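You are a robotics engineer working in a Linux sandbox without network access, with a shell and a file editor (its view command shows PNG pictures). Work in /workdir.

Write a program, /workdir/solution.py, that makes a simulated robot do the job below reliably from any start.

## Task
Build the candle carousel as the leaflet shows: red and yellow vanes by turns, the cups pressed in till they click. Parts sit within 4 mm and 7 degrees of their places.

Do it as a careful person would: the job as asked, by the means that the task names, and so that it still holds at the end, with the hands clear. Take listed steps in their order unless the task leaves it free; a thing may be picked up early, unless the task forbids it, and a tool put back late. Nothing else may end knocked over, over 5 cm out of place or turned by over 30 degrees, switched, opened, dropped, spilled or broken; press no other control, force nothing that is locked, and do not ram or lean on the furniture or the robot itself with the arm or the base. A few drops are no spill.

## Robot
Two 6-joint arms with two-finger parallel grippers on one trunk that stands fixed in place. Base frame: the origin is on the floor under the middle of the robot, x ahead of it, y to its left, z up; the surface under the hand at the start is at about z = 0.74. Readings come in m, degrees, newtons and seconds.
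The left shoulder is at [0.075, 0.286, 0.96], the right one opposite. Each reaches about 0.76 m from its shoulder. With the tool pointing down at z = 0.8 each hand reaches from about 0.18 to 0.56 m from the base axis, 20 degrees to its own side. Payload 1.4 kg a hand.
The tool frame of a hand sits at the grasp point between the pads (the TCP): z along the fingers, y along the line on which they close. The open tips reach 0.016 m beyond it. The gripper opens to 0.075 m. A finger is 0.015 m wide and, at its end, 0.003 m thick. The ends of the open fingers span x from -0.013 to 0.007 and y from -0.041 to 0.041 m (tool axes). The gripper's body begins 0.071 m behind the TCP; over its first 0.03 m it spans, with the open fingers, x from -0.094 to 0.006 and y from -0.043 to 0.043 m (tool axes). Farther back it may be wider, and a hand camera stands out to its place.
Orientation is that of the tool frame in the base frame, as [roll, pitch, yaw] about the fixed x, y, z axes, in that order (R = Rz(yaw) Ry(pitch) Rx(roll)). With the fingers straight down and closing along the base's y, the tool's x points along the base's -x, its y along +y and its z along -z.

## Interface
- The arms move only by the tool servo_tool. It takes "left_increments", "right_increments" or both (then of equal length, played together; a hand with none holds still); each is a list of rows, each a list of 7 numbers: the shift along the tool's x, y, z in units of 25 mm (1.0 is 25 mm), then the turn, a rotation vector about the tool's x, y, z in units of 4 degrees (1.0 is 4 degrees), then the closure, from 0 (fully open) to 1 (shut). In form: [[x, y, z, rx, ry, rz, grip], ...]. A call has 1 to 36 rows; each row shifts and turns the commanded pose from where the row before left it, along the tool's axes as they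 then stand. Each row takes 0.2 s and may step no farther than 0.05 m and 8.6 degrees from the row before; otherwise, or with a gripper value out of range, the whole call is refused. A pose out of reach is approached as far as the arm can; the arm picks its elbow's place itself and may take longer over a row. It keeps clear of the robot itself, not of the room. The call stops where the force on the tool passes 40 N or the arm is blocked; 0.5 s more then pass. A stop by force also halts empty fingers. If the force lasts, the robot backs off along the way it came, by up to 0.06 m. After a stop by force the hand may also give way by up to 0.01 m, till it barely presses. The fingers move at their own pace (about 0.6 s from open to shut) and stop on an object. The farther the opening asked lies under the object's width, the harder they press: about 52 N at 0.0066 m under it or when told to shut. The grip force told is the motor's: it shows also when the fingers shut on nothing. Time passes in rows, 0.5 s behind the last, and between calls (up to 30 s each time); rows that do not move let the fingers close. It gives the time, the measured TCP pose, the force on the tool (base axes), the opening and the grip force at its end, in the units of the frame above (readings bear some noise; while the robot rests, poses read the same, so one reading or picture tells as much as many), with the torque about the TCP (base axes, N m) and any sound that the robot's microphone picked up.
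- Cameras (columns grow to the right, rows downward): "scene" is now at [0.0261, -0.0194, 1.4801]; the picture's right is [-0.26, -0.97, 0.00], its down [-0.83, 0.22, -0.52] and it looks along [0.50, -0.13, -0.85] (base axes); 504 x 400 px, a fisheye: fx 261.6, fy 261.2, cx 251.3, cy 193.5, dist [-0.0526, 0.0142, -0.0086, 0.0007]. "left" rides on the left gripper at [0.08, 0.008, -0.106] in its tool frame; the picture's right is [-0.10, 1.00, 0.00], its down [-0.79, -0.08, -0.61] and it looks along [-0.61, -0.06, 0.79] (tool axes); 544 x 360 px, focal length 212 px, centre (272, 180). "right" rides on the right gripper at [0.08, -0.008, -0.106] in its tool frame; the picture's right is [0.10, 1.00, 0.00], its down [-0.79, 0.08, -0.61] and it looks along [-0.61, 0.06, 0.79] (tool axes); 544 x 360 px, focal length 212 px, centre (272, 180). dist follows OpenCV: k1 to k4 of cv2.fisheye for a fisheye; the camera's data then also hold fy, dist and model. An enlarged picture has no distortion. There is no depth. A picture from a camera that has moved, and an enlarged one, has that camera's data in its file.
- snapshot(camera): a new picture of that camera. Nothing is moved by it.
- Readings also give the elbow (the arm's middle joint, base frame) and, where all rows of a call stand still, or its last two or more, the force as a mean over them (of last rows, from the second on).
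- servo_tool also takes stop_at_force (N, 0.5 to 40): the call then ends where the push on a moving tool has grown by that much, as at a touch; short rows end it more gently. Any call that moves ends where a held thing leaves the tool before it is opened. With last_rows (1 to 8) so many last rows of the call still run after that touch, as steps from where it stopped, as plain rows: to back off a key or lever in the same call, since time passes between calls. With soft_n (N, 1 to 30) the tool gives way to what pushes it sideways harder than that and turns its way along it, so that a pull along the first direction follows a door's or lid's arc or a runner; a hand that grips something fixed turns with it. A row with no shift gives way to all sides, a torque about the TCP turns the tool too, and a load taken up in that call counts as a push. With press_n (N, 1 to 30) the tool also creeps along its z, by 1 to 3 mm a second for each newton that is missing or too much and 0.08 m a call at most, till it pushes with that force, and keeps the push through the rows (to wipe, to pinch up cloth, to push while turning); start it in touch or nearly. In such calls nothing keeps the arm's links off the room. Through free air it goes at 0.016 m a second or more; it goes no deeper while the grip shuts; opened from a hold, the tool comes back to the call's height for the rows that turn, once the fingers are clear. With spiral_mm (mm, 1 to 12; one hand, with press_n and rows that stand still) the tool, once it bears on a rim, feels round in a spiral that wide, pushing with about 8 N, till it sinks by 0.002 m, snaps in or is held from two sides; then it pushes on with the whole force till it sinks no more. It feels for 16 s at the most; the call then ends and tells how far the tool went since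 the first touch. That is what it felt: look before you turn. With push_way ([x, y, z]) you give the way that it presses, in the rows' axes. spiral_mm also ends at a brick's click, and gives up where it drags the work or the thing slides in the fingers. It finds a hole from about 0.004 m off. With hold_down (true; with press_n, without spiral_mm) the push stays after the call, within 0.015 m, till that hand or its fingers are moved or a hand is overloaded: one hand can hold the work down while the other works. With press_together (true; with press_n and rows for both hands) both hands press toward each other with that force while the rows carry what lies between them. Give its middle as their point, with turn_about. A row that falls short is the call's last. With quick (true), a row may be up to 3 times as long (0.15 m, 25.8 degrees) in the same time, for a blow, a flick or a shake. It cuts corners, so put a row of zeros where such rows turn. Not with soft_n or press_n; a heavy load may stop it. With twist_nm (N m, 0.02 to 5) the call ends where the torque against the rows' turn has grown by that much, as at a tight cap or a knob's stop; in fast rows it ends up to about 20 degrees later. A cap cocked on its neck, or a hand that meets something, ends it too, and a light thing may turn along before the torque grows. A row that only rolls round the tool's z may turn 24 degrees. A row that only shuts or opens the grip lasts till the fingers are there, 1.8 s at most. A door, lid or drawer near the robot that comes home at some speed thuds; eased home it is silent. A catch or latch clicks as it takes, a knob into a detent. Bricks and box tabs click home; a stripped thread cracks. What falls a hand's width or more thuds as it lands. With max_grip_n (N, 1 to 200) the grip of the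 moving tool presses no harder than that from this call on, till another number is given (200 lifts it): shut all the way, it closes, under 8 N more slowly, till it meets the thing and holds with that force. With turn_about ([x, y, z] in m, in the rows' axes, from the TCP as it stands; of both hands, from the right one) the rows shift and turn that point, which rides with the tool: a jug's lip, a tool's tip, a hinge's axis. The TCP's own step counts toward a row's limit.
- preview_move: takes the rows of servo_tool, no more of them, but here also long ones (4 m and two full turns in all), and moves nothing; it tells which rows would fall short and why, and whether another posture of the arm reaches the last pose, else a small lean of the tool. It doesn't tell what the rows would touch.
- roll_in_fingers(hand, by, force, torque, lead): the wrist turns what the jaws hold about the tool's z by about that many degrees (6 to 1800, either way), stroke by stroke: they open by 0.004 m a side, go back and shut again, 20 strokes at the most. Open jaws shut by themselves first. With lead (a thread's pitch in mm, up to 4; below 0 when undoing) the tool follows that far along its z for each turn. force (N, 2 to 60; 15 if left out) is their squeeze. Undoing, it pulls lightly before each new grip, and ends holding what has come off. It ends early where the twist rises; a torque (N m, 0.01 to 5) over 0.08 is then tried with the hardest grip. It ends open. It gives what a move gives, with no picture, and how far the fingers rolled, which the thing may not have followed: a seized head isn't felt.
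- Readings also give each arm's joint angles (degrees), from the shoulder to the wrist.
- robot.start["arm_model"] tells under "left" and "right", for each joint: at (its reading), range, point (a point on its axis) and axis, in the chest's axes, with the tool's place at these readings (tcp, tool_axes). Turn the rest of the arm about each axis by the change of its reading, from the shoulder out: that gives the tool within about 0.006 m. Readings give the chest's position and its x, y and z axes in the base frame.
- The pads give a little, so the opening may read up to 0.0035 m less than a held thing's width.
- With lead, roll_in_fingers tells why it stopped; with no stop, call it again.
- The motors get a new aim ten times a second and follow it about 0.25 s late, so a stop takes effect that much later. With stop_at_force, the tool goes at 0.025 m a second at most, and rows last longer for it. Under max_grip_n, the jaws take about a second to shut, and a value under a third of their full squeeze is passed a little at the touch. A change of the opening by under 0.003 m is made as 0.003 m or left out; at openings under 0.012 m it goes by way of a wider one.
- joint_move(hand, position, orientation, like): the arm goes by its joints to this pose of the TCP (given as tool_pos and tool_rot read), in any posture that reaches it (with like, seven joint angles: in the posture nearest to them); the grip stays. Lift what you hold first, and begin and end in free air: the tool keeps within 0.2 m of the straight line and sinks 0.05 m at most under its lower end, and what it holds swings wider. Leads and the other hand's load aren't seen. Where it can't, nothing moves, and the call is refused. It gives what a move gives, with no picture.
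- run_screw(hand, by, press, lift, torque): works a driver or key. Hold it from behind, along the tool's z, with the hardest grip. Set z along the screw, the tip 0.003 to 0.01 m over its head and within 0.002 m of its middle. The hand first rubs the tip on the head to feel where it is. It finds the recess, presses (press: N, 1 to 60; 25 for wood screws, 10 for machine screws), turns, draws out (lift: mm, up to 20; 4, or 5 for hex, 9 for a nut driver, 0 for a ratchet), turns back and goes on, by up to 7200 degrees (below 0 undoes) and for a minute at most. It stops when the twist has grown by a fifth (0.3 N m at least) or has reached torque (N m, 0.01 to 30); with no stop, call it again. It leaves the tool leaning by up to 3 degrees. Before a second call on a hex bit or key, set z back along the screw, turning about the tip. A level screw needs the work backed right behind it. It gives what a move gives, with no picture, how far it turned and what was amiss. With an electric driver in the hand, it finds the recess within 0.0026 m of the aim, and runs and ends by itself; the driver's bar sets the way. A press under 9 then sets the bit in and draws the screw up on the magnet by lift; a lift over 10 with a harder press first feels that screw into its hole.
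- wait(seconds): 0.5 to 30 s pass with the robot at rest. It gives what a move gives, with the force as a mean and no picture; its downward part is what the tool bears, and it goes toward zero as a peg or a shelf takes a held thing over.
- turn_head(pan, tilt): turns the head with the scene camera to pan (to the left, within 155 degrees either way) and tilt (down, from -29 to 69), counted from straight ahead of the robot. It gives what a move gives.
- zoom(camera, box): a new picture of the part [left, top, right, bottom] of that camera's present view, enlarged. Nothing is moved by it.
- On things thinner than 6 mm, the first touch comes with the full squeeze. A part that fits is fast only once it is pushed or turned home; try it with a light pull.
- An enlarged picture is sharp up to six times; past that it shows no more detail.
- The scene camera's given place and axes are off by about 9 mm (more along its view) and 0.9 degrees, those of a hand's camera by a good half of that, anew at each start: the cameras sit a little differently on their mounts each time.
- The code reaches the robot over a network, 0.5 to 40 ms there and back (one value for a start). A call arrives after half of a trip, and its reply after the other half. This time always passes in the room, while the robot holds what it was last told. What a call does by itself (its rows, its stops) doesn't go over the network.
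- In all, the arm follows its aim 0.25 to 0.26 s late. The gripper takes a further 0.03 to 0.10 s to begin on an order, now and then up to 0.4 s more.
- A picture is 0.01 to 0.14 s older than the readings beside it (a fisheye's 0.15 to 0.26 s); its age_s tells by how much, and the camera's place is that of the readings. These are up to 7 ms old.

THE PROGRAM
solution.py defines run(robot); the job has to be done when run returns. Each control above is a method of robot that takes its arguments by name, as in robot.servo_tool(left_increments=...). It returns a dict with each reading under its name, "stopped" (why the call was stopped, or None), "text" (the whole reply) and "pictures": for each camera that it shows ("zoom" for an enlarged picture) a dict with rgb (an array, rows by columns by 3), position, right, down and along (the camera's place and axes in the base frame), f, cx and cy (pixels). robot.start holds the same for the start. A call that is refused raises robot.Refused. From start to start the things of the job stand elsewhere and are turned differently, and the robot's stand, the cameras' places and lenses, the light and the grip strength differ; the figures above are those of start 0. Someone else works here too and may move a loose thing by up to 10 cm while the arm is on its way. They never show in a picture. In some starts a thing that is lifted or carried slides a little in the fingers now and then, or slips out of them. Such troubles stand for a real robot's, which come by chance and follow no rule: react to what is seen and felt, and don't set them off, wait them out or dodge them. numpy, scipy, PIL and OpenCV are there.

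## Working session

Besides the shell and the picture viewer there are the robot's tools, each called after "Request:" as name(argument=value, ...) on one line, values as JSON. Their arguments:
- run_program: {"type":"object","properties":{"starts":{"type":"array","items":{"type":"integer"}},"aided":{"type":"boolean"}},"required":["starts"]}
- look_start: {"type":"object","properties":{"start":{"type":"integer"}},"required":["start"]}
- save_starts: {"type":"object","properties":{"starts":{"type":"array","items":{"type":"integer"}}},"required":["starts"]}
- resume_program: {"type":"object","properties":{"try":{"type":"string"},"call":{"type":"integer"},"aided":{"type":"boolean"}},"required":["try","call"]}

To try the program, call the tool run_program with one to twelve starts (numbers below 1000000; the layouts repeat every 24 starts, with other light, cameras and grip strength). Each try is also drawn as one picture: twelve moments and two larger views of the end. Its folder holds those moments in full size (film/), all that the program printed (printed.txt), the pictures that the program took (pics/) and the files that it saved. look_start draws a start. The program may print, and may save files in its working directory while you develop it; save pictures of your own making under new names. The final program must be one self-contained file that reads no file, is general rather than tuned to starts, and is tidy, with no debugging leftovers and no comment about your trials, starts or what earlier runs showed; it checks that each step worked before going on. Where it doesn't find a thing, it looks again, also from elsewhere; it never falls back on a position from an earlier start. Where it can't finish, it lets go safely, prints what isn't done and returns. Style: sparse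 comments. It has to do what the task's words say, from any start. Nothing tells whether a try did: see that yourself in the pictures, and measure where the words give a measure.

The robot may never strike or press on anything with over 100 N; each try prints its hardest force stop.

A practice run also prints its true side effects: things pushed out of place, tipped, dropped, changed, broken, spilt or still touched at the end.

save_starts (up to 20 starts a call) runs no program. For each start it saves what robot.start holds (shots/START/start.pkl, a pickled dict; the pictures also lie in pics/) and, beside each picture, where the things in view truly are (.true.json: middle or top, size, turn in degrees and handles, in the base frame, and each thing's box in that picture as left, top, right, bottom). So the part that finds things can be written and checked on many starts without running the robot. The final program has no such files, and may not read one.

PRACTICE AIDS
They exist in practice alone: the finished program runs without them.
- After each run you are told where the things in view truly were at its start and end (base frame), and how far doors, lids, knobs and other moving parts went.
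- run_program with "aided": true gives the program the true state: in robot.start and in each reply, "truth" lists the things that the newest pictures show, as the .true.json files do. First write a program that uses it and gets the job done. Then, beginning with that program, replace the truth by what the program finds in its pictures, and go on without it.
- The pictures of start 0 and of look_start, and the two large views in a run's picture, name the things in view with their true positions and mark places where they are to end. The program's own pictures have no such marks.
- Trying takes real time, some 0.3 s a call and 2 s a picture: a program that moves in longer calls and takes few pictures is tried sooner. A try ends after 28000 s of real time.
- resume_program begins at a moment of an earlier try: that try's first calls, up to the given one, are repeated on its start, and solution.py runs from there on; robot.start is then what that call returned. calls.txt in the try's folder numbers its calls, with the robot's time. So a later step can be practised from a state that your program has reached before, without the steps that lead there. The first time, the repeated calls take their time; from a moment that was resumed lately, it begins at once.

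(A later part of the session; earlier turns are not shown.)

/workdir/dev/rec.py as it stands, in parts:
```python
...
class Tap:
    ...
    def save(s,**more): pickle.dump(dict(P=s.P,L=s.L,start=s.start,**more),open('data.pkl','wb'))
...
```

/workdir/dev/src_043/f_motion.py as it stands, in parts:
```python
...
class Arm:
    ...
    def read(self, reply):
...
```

View /tmp/m.png

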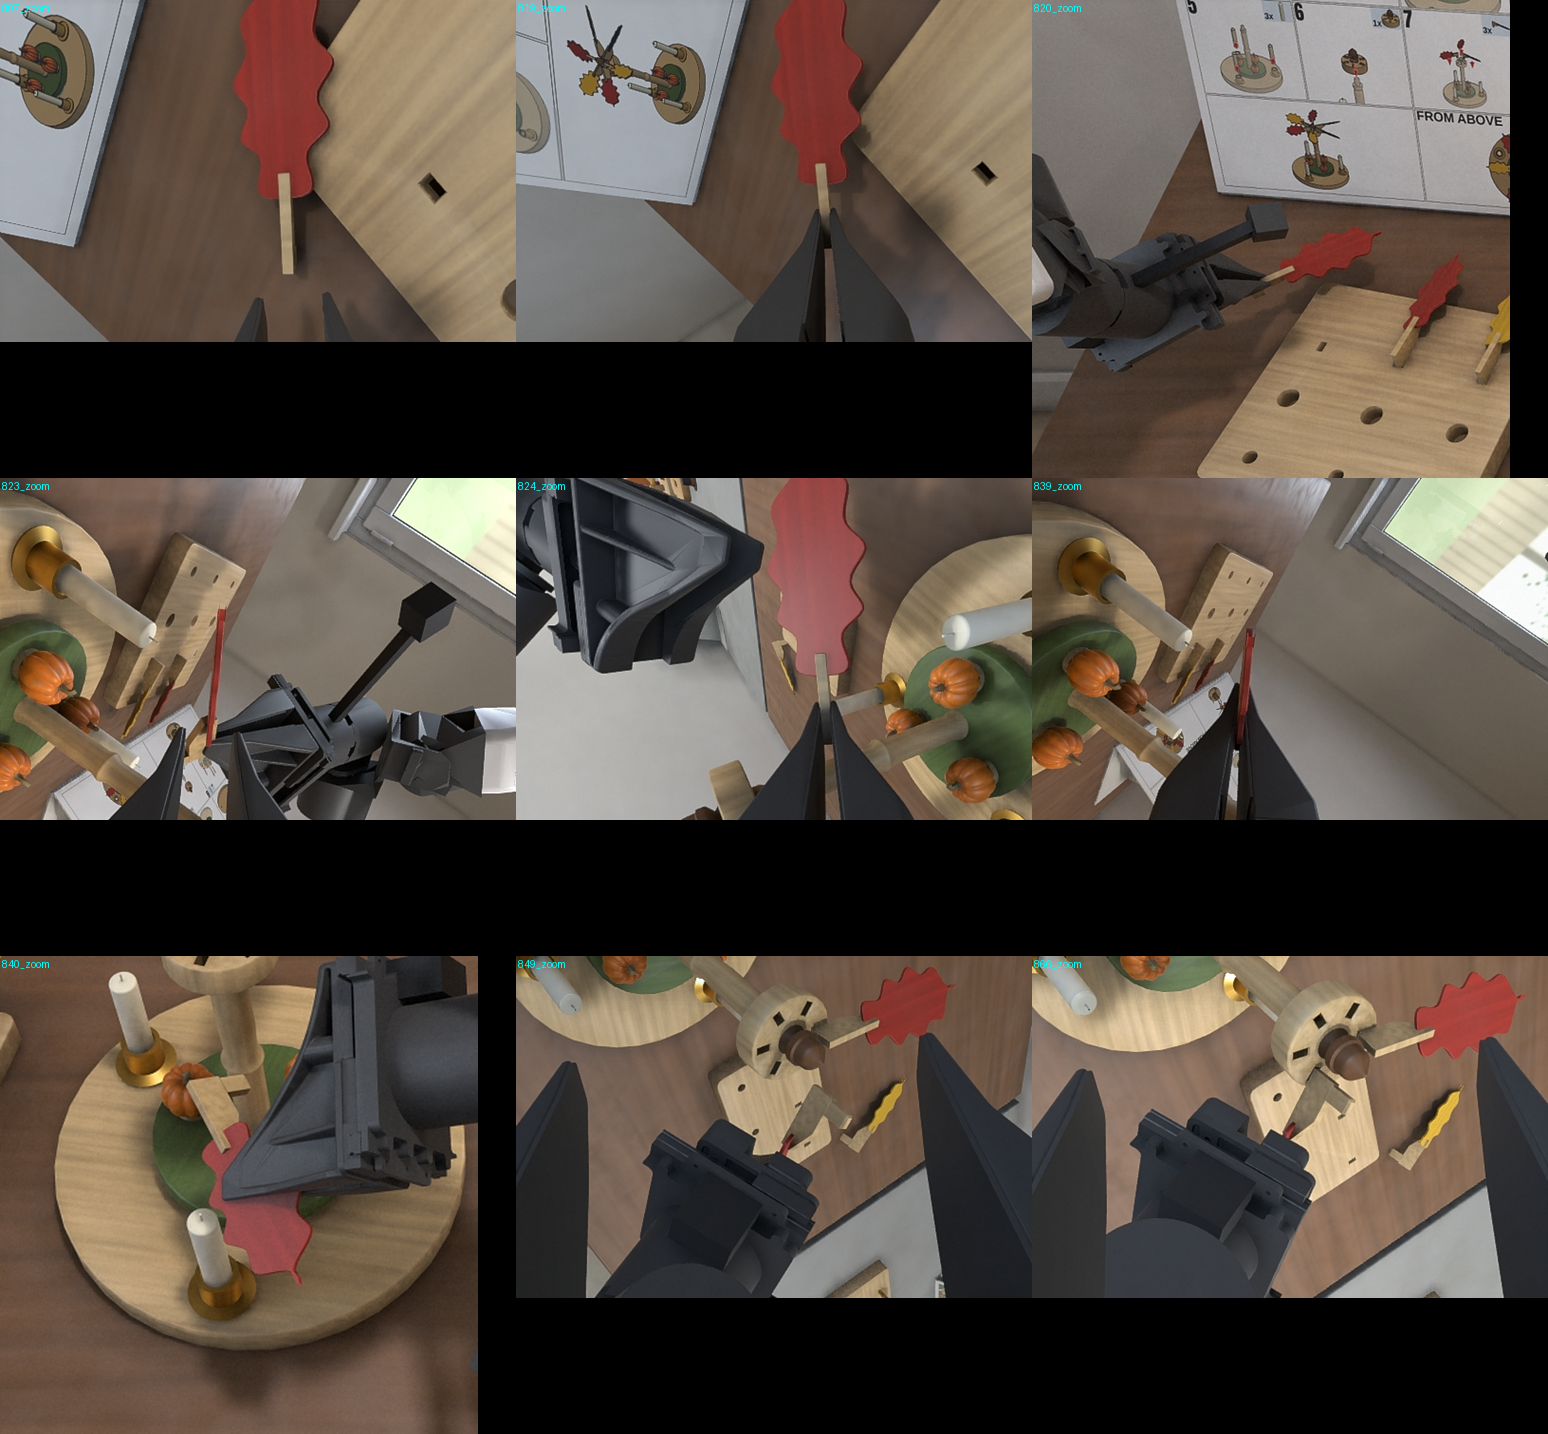

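```bash
cd /workdir && cat src/b_parts.py; sed -n 60,304p src/a_geom.py | grep -n "^class\|^def\|    def " 
```

```text
# ---------------------------------------------------------------- the kit, in mm; a part's origin is its foot

def rounded(length, width, r):
    corners = ((1, 1), (-1, 1), (-1, -1), (1, -1))
    return np.vstack([circle(sx * (length / 2 - r), sy * (width / 2 - r), r, 16)[np.arange(4 * i, 4 * i + 5) % 16]
                      for i, (sx, sy) in enumerate(corners)])


def board(length, width, holes, radius):
    return Shape([Plate("wood", rounded(length, width, 9.5), 20, shift(z=0.01))],
                 [Mouths([circle(holes, y, radius) for y in (-75, 0, 75)], 20)])


def row_of(x, z):
    return [shift(x * MM, y * MM, z * MM) for y in (-75, 0, 75)]


def around(x, z, count):
    return [turn("z", 360 * i / count) @ shift(x * MM, 0, z * MM) for i in range(count)]


LEAF_SIDE = [(0, 7.8), (1.2, 12), (3, 13.8), (5.5, 14.1), (10, 12.7), (14.5, 11.6), (17.5, 12.6), (21, 17.2), (23.5, 21),
             (26, 21.9), (29, 20.3), (33, 17.5), (36.5, 17.2), (40, 19.7), (43, 22.7), (45.5, 23.9), (48, 22.9),
             (52, 18.9), (56, 16), (60, 16.2), (65, 17.7), (68, 17.3), (71, 13.8), (74.5, 6), (78, 0.9), (82, 1.1)]
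LEAF = shift(26.6 * MM, 0, 27.2 * MM) @ turn("x", -30.5)


def vane(colour):
    stem = [(-3.8, 0), (3.8, 0), (4.6, 0.9), (4.6, 14.2), (18.2, 14.2), (36, 23.1), (36, 30.8), (-5.9, 30.9), (-5.9, 14.2),
            (-4.6, 14.2), (-4.6, 0.9)]
    leaf = [(x, -y) for x, y in LEAF_SIDE] + [(85.6, 0)] + LEAF_SIDE[::-1]
    return Shape([Plate("wood", stem, 4.8, turn("x", 90)), Plate(colour, leaf, 1.5, LEAF, sharp=False)])


BASE = Shape([Lathe("wood", [(0, 3, 0), (122, 3, 0), (122, 20, 1), (0, 20, 0)], 96),
              Lathe("metal", [(0, 20, 0), (8.15, 20, 1), (8.15, 23.4, 1), (2.8, 23.4, 0), (2.8, 91, 0), (0.8, 98, 0),
                              (0, 98, 0)], 24)],
             [Mouths(ring_of(circle(96.1, 0, 5.5), 3), 20)])
TURNTABLE = Shape([Lathe("green", [(0, 0, 0), (61, 0, 1), (61, 12, 1), (0, 12, 0)]),
                   Lathe("wood", [(0, 12, 0), (10.6, 12, 1), (10.3, 87, 0), (11.6, 95, 0), (10.3, 101, 0), (10, 159.3, 0),
                                  (8.5, 164, 0), (11, 170.3, 0), (11, 175.2, 1), (6, 175.2, 1), (6, 189.3, 0), (4.8, 191.2, 1),
                                  (0, 191.2, 0)], rough=0.25)],
                  [Mouths(ring_of(circle(41, 0, 4.7), 3), 12)])
PUMPKIN = Shape([Lathe("orange", [(0, 15, 0), (10, 15, 0), (12.9, 17, 0), (15.2, 21, 0), (16.3, 25, 0), (16.3, 29, 0),
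                                  (15.6, 33, 0), (13.4, 37, 0), (10.5, 39.4, 0), (7, 40, 0), (0, 38, 0)], 24, 0.7),
                 Lathe("wood", [(0, 0, 0), (3.2, 0, 0), (4, 1, 0), (4, 11.2, 0), (11, 11.2, 1), (11, 15.2, 1), (0, 15.2, 0)]),
                 Lathe("stalk", [(0, 38, 0), (2.9, 39, 0), (1.7, 45, 0), (0, 48, 0)], 12, 1.2)])
CUP = Shape([Lathe("brass", [(0, 0, 0), (4.2, 0, 0), (5, 1.2, 0), (5, 11, 0), (16.7, 11, 0), (19, 13.6, 1), (12, 15.6, 1),
                             (12, 34.6, 1), (9.3, 34.6, 1), (8.35, 33.6, 1), (8.35, 18.6, 1), (0, 18.6, 0)])])
CANDLE = Shape([Lathe("wax", [(0, 0, 0), (7.2, 0, 0), (8, 1, 0), (8, 72.5, 0), (7.2, 73.7, 1), (0, 74, 0)], 32),
                Lathe("wick", [(0, 74, 0), (0.6, 74, 0), (0.6, 82, 0), (0, 82, 0)], 6)])
HUB = Shape([Lathe("wood", [(0, 0, 0), (29, 0, 0), (29, 16.6, 1), (0, 16.6, 0)]),
             Lathe("dark", [(0, 16.6, 0), (9.6, 16.6, 1), (7, 21, 0), (10.9, 26, 0), (10.9, 30, 0), (9, 31, 0),
                            (8.4, 39.7, 0), (0.3, 48, 0), (0, 48, 0)], 24, 0.3)],
            [Mouths(ring_of(oblong(20.6, 0, 9.3, 5.3), 6), 16.6)])
LEAFLET = Shape([Plate("paper", [(0, 0), (175, 0), (175, 260), (148, 260)], 424, turn("x", 90))])
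BOARDS = {board(200, 220, -75, 5.3): {"cup": row_of(-75, 9.5), "candle": row_of(-17, 6), "vane": row_of(36, 6)},
          board(120, 200, -34.6, 4.2): {"pumpkin": row_of(-34.6, 9.3), "vane": row_of(27, 6)}}


class Kind:
    """`paint` finds it, in a patch of at least `area` mm2 about `spot`. It lies at one of the `rests`, given as roll and
    pitch, or near one of the `leanings`; a turn by `period` about its axis doesn't show."""

    def __init__(self, name, shape, count, paint, area, spot, rests, leanings, period=None):
        self.name, self.shape, self.count, self.paint, self.area = name, shape, count, paint, area
        self.spot, self.period, self.family = np.array(spot) * MM, period, name.split()[-1]
        self.rests, self.leanings = ([r if np.ndim(r) else (r, 0) for r in rolls] for rolls in (rests, leanings))


VANE_LIES = ([(41, 10.5), (53, 6)],
             [(0, 0), (25, 5), (85, 5), (120, 0), (150, 0), (180, 0), (-144, 0), (-90, 0), (-45, 10), (30, -15), (60, -15),
              (100, -15), (-120, -15), (-170, -15)])
KINDS = {k.name: k for k in (
    Kind("turntable", TURNTABLE, 1, "green", 2500, (0, 0, 12), (0, 106), (), 120),
    Kind("pumpkin", PUMPKIN, 3, "orange", 250, (0, 0, 28), (0, 72), (100, 138)),
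    Kind("cup", CUP, 3, "brass", 200, (0, 0, 19), (0, 42, 108, 180), (25, 75)),
    Kind("candle", CANDLE, 3, "white", 150, (0, 0, 55), (0, 90), (75, 105)),
    Kind("hub", HUB, 1, "wood", 700, (0, 0, 14), (0, 90, 132), (), 60),
    Kind("red vane", vane("red"), 3, "red", 200, (68, 0, 28), *VANE_LIES),
    Kind("yellow vane", vane("yellow"), 3, "yellow", 200, (68, 0, 28), *VANE_LIES))}

FINGER = [(-30, 9.1, -37.2, 12.8), (-13.2, 8.5, -27.3, 6.5), (16, 6.8, -6, 2.55)]
FINGER_ROOT = [(-70, 9, -94, 28), (-58, 8.5, -88, 24), (-48, 8.5, -62, 20)]
FULL_OPENING = 0.075


def fingers(opening, whole=False):
    return Shape([Finger(FINGER_ROOT * whole + FINGER, opening / 2 + 0.7 * MM, side) for side in (1, -1)])


# ---------------------------------------------------------------- colours

WOOD_RGB, TABLE_RGB = np.array([200, 168, 124]), np.array([128, 97, 76])
# From pale to deep, as log(red / green) and log(green / blue), and the width of that band.
TINTS = {"wood": (0.13, 0.24, 0.25, 0.55, 0.06), "yellow": (0.17, 0.5, 0.28, 1.35, 0.065),
         "orange": (0.45, 0.44, 0.76, 1.42, 0.1), "red": (0.42, 0.0, 1.25, 0.25, 0.12),
         "green": (-0.05, 0.25, -0.16, 0.65, 0.08), "brass": (0.15, 0.6, 0.6, 1.7, 0.17),
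         "white": (0.0, 0.02, 0.08, 0.15, 0.06), "wax": (0.0, 0.02, 0.18, 0.27, 0.05),
         "paper": (-0.02, -0.08, 0.04, 0.02, 0.07), "stalk": (0.15, 0.3, 0.4, 0.5, 0.1)}


def tint(paint, rgb, slack=1.0):
    """How well the colours pass for that paint, from 0 to 1."""
    u0, v0, u1, v1, width = TINTS[paint]
    c = np.log(rgb + 4)
    u, v, du, dv = c[..., 0] - c[..., 1] - u0, c[..., 1] - c[..., 2] - v0, u1 - u0, v1 - v0
    t = np.clip((u * du + v * dv) / (du * du + dv * dv), 0, 1)
    return 1 / (1 + (((u - t * du) ** 2 + (v - t * dv) ** 2) / (slack * width) ** 2) ** 2)


def plausible(paint, inner, outer, rim):
    """How likely an edge with these colours on its two sides is one of that paint."""
    if paint == "hole":
        return (inner.sum(-1) < 0.85 * outer.sum(-1)) * 1.0
    if paint == "hand":
        grey = np.abs(inner[..., 0] - inner[..., 2]) < 15 + 0.25 * inner[..., 0]
        return np.where(inner.sum(-1) < outer.sum(-1), 1.0, 0.3) * np.where(grey, 1.0, 0.3)
    if paint not in TINTS:
        return np.ones(inner.shape[:2])
    mine, beyond = tint(paint, inner, 1.3), tint(paint, outer)
    if paint == "brass":
        mine = np.maximum(mine, inner[..., 0] > 225)
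    if paint == "wood":
        return 0.35 + 0.65 * np.where(rim, mine, np.maximum(mine, beyond))
    return (0.15 + 0.85 * np.where(rim, mine, np.maximum(mine, beyond))) * (1 - 0.4 * beyond * rim)
1:def shift(x=0.0, y=0.0, z=0.0):
5:def inv(T):
9:def apply(T, P):
13:def nudge(T, d):
18:def gap(A, B):
23:def angle(a, b):
27:def swing(a, b):
35:def heading(v):
39:def wrap(degrees, period=360.0):
43:def spread(mm, degrees):
51:class Outline:
54:    def __init__(self, polygon):
63:    def __call__(self, x, y):
70:class Solid:
74:    def finish(self, paint, vertices, edges, first, second, sharp, place=None):
83:    def seen_edges(self, eye):
90:    def skin(self, spacing):
98:class Lathe(Solid):
101:    def __init__(self, paint, profile, sides=48, rough=0.15):
108:        def around(rz, at):
126:    def distance(self, P):
132:class Plate(Solid):
135:    def __init__(self, paint, polygon, thickness, place=None, sharp=True):
149:    def distance(self, P):
157:class Finger(Solid):
160:    def __init__(self, sections, inner, side):
174:    def distance(self, P):
182:class Mouths(Solid):
185:    def __init__(self, polygons, z):
192:    def seen_edges(self, eye):
198:class Shape:
199:    def __init__(self, solids, mouths=()):
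208:    def distance(self, P):
211:    def skin(self, spacing):
216:    def blocks(self, eye, P, skip=1.5 * MM, depth=0.25 * MM):
235:def circle(x, y, r, sides=24):
240:def oblong(x, y, length, width):
244:def ring_of(polygon, count):
```

```bash
cd /workdir; md5sum solution.py dev/solution_043.py; wc solution.py src/*.py; ls runs | tail -20; ls runs/043_start92 runs/043_start92/film
```

```text
bc0a3f9842728a58d8f589162c60e845  solution.py
bc0a3f9842728a58d8f589162c60e845  dev/solution_043.py
  2879  17114 138286 solution.py
   304   1565  12070 src/a_geom.py
   128   1163   7543 src/b_parts.py
   219   1332  10842 src/c_fit.py
   132    797   6230 src/d_arm.py
   167    981   7343 src/e_world.py
   292   1731  14875 src/f_motion.py
   119    570   5150 src/g_cell.py
   399   2374  20371 src/h_find.py
   241   1511  12452 src/i_look.py
   455   3358  25787 src/j_grips.py
   299   1436  12715 src/k_moves.py
   161    602   5994 src/l_job.py
  5795  34534 279658 total
042_start54
042_start55
042_start57
042_start59
042_start61
042_start63
042_start65
042_start91
043_start115
043_start74
043_start77
043_start80
043_start82
043_start84
043_start86
043_start88
043_start90
043_start92
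043_start93
043_start94
runs/043_start92:
calls.txt
film
film.png
pics
printed.txt
solution.py

runs/043_start92/film:
00_0s.png
01_49s.png
02_95s.png
03_155s.png
04_249s.png
05_348s.png
06_554s.png
07_721s.png
08_898s.png
09_1110s.png
10_1300s.png
11_1568s.png
```

View /workdir/runs/043_start92/film.png

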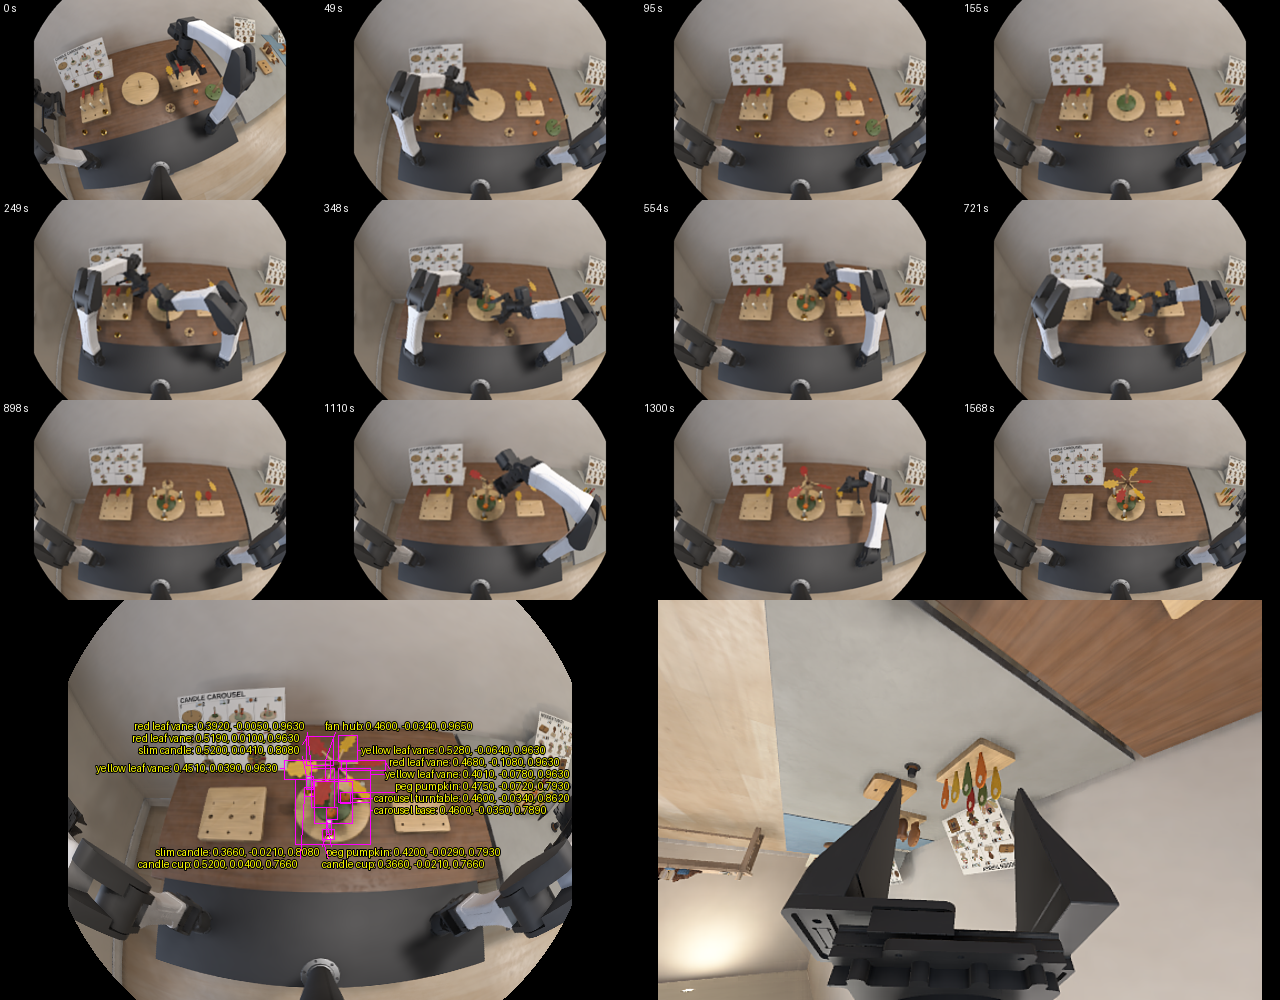

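View /workdir/runs/043_start94/film.png

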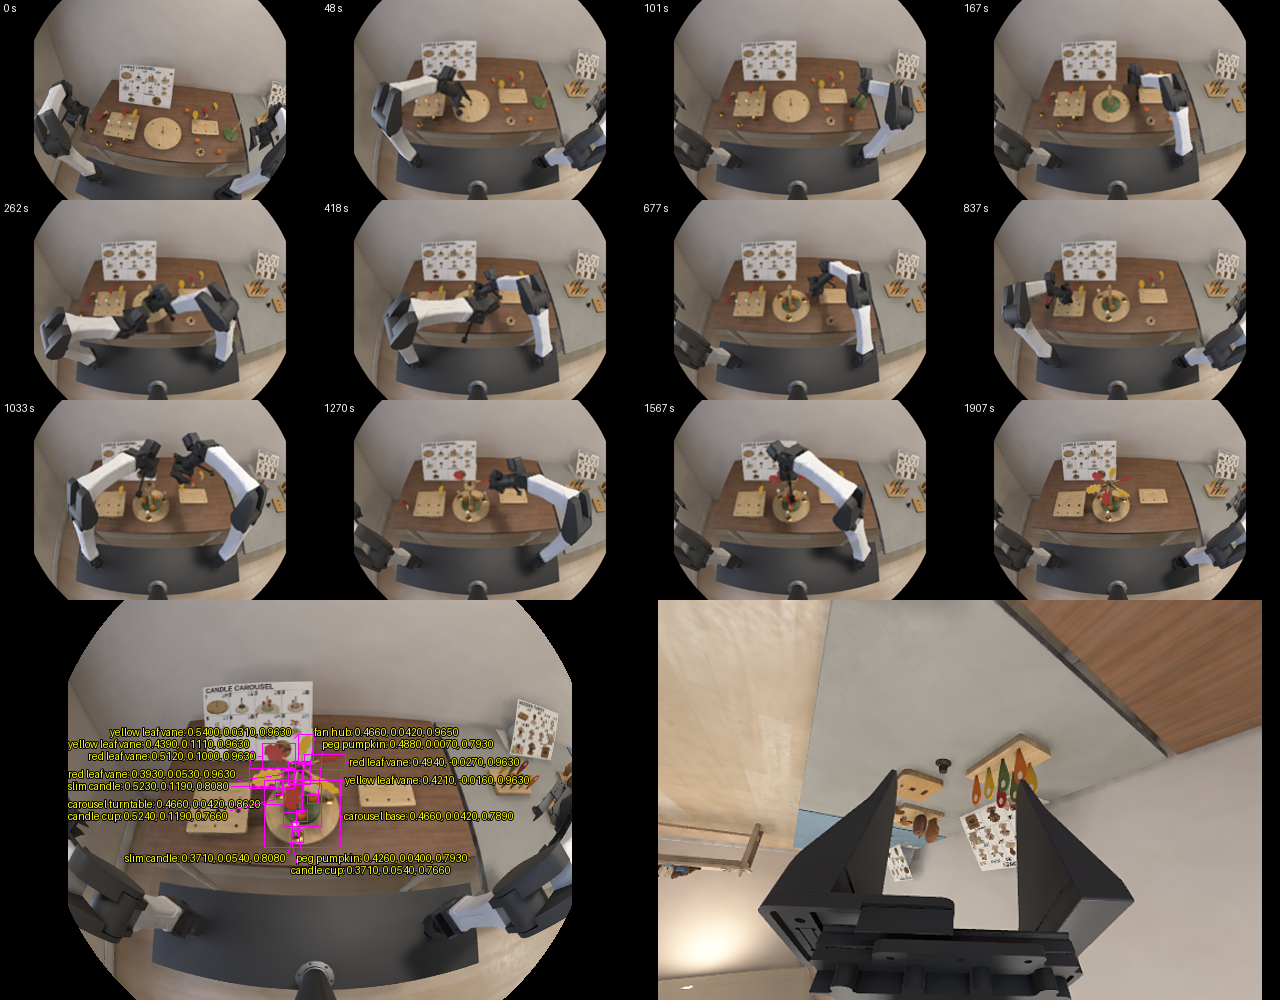

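```bash
cd /workdir; ls runs/043_start94/film; python3 - <<'E'
from PIL import Image
import glob
def last_scene(run):
    return sorted(glob.glob(f'runs/{run}/pics/*zoom*.png'))[-3:]
for r in ('043_start92','043_start94'):
    print(last_scene(r)); print(open(f'runs/{r}/printed.txt').read()[-600:])
ims=[]
for f in ['runs/043_start92/film/08_898s.png','runs/043_start94/film/07_837s.png']:
    im=Image.open(f); print(im.size)
    w,h=im.size
    ims.append(im.crop((int(w*.35),int(h*.33),int(w*.65),int(h*.7))).resize((600,590),Image.LANCZOS))
m=Image.new('RGB',(1200,590))
for i,im in enumerate(ims): m.paste(im,(600*i,0))
m.save('/tmp/m.png')
E
```

```text
00_0s.png
01_48s.png
02_101s.png
03_167s.png
04_262s.png
05_418s.png
06_677s.png
07_837s.png
08_1033s.png
09_1270s.png
10_1567s.png
11_1907s.png
['runs/043_start92/pics/991_zoom.png', 'runs/043_start92/pics/998_zoom.png', 'runs/043_start92/pics/999_zoom.png']
The carousel is built.

['runs/043_start94/pics/984_zoom.png', 'runs/043_start94/pics/991_zoom.png', 'runs/043_start94/pics/992_zoom.png']
the left hand was stopped (it met something)
the yellow vane sticks in its board
The carousel is built.

(640, 400)
(640, 400)
```

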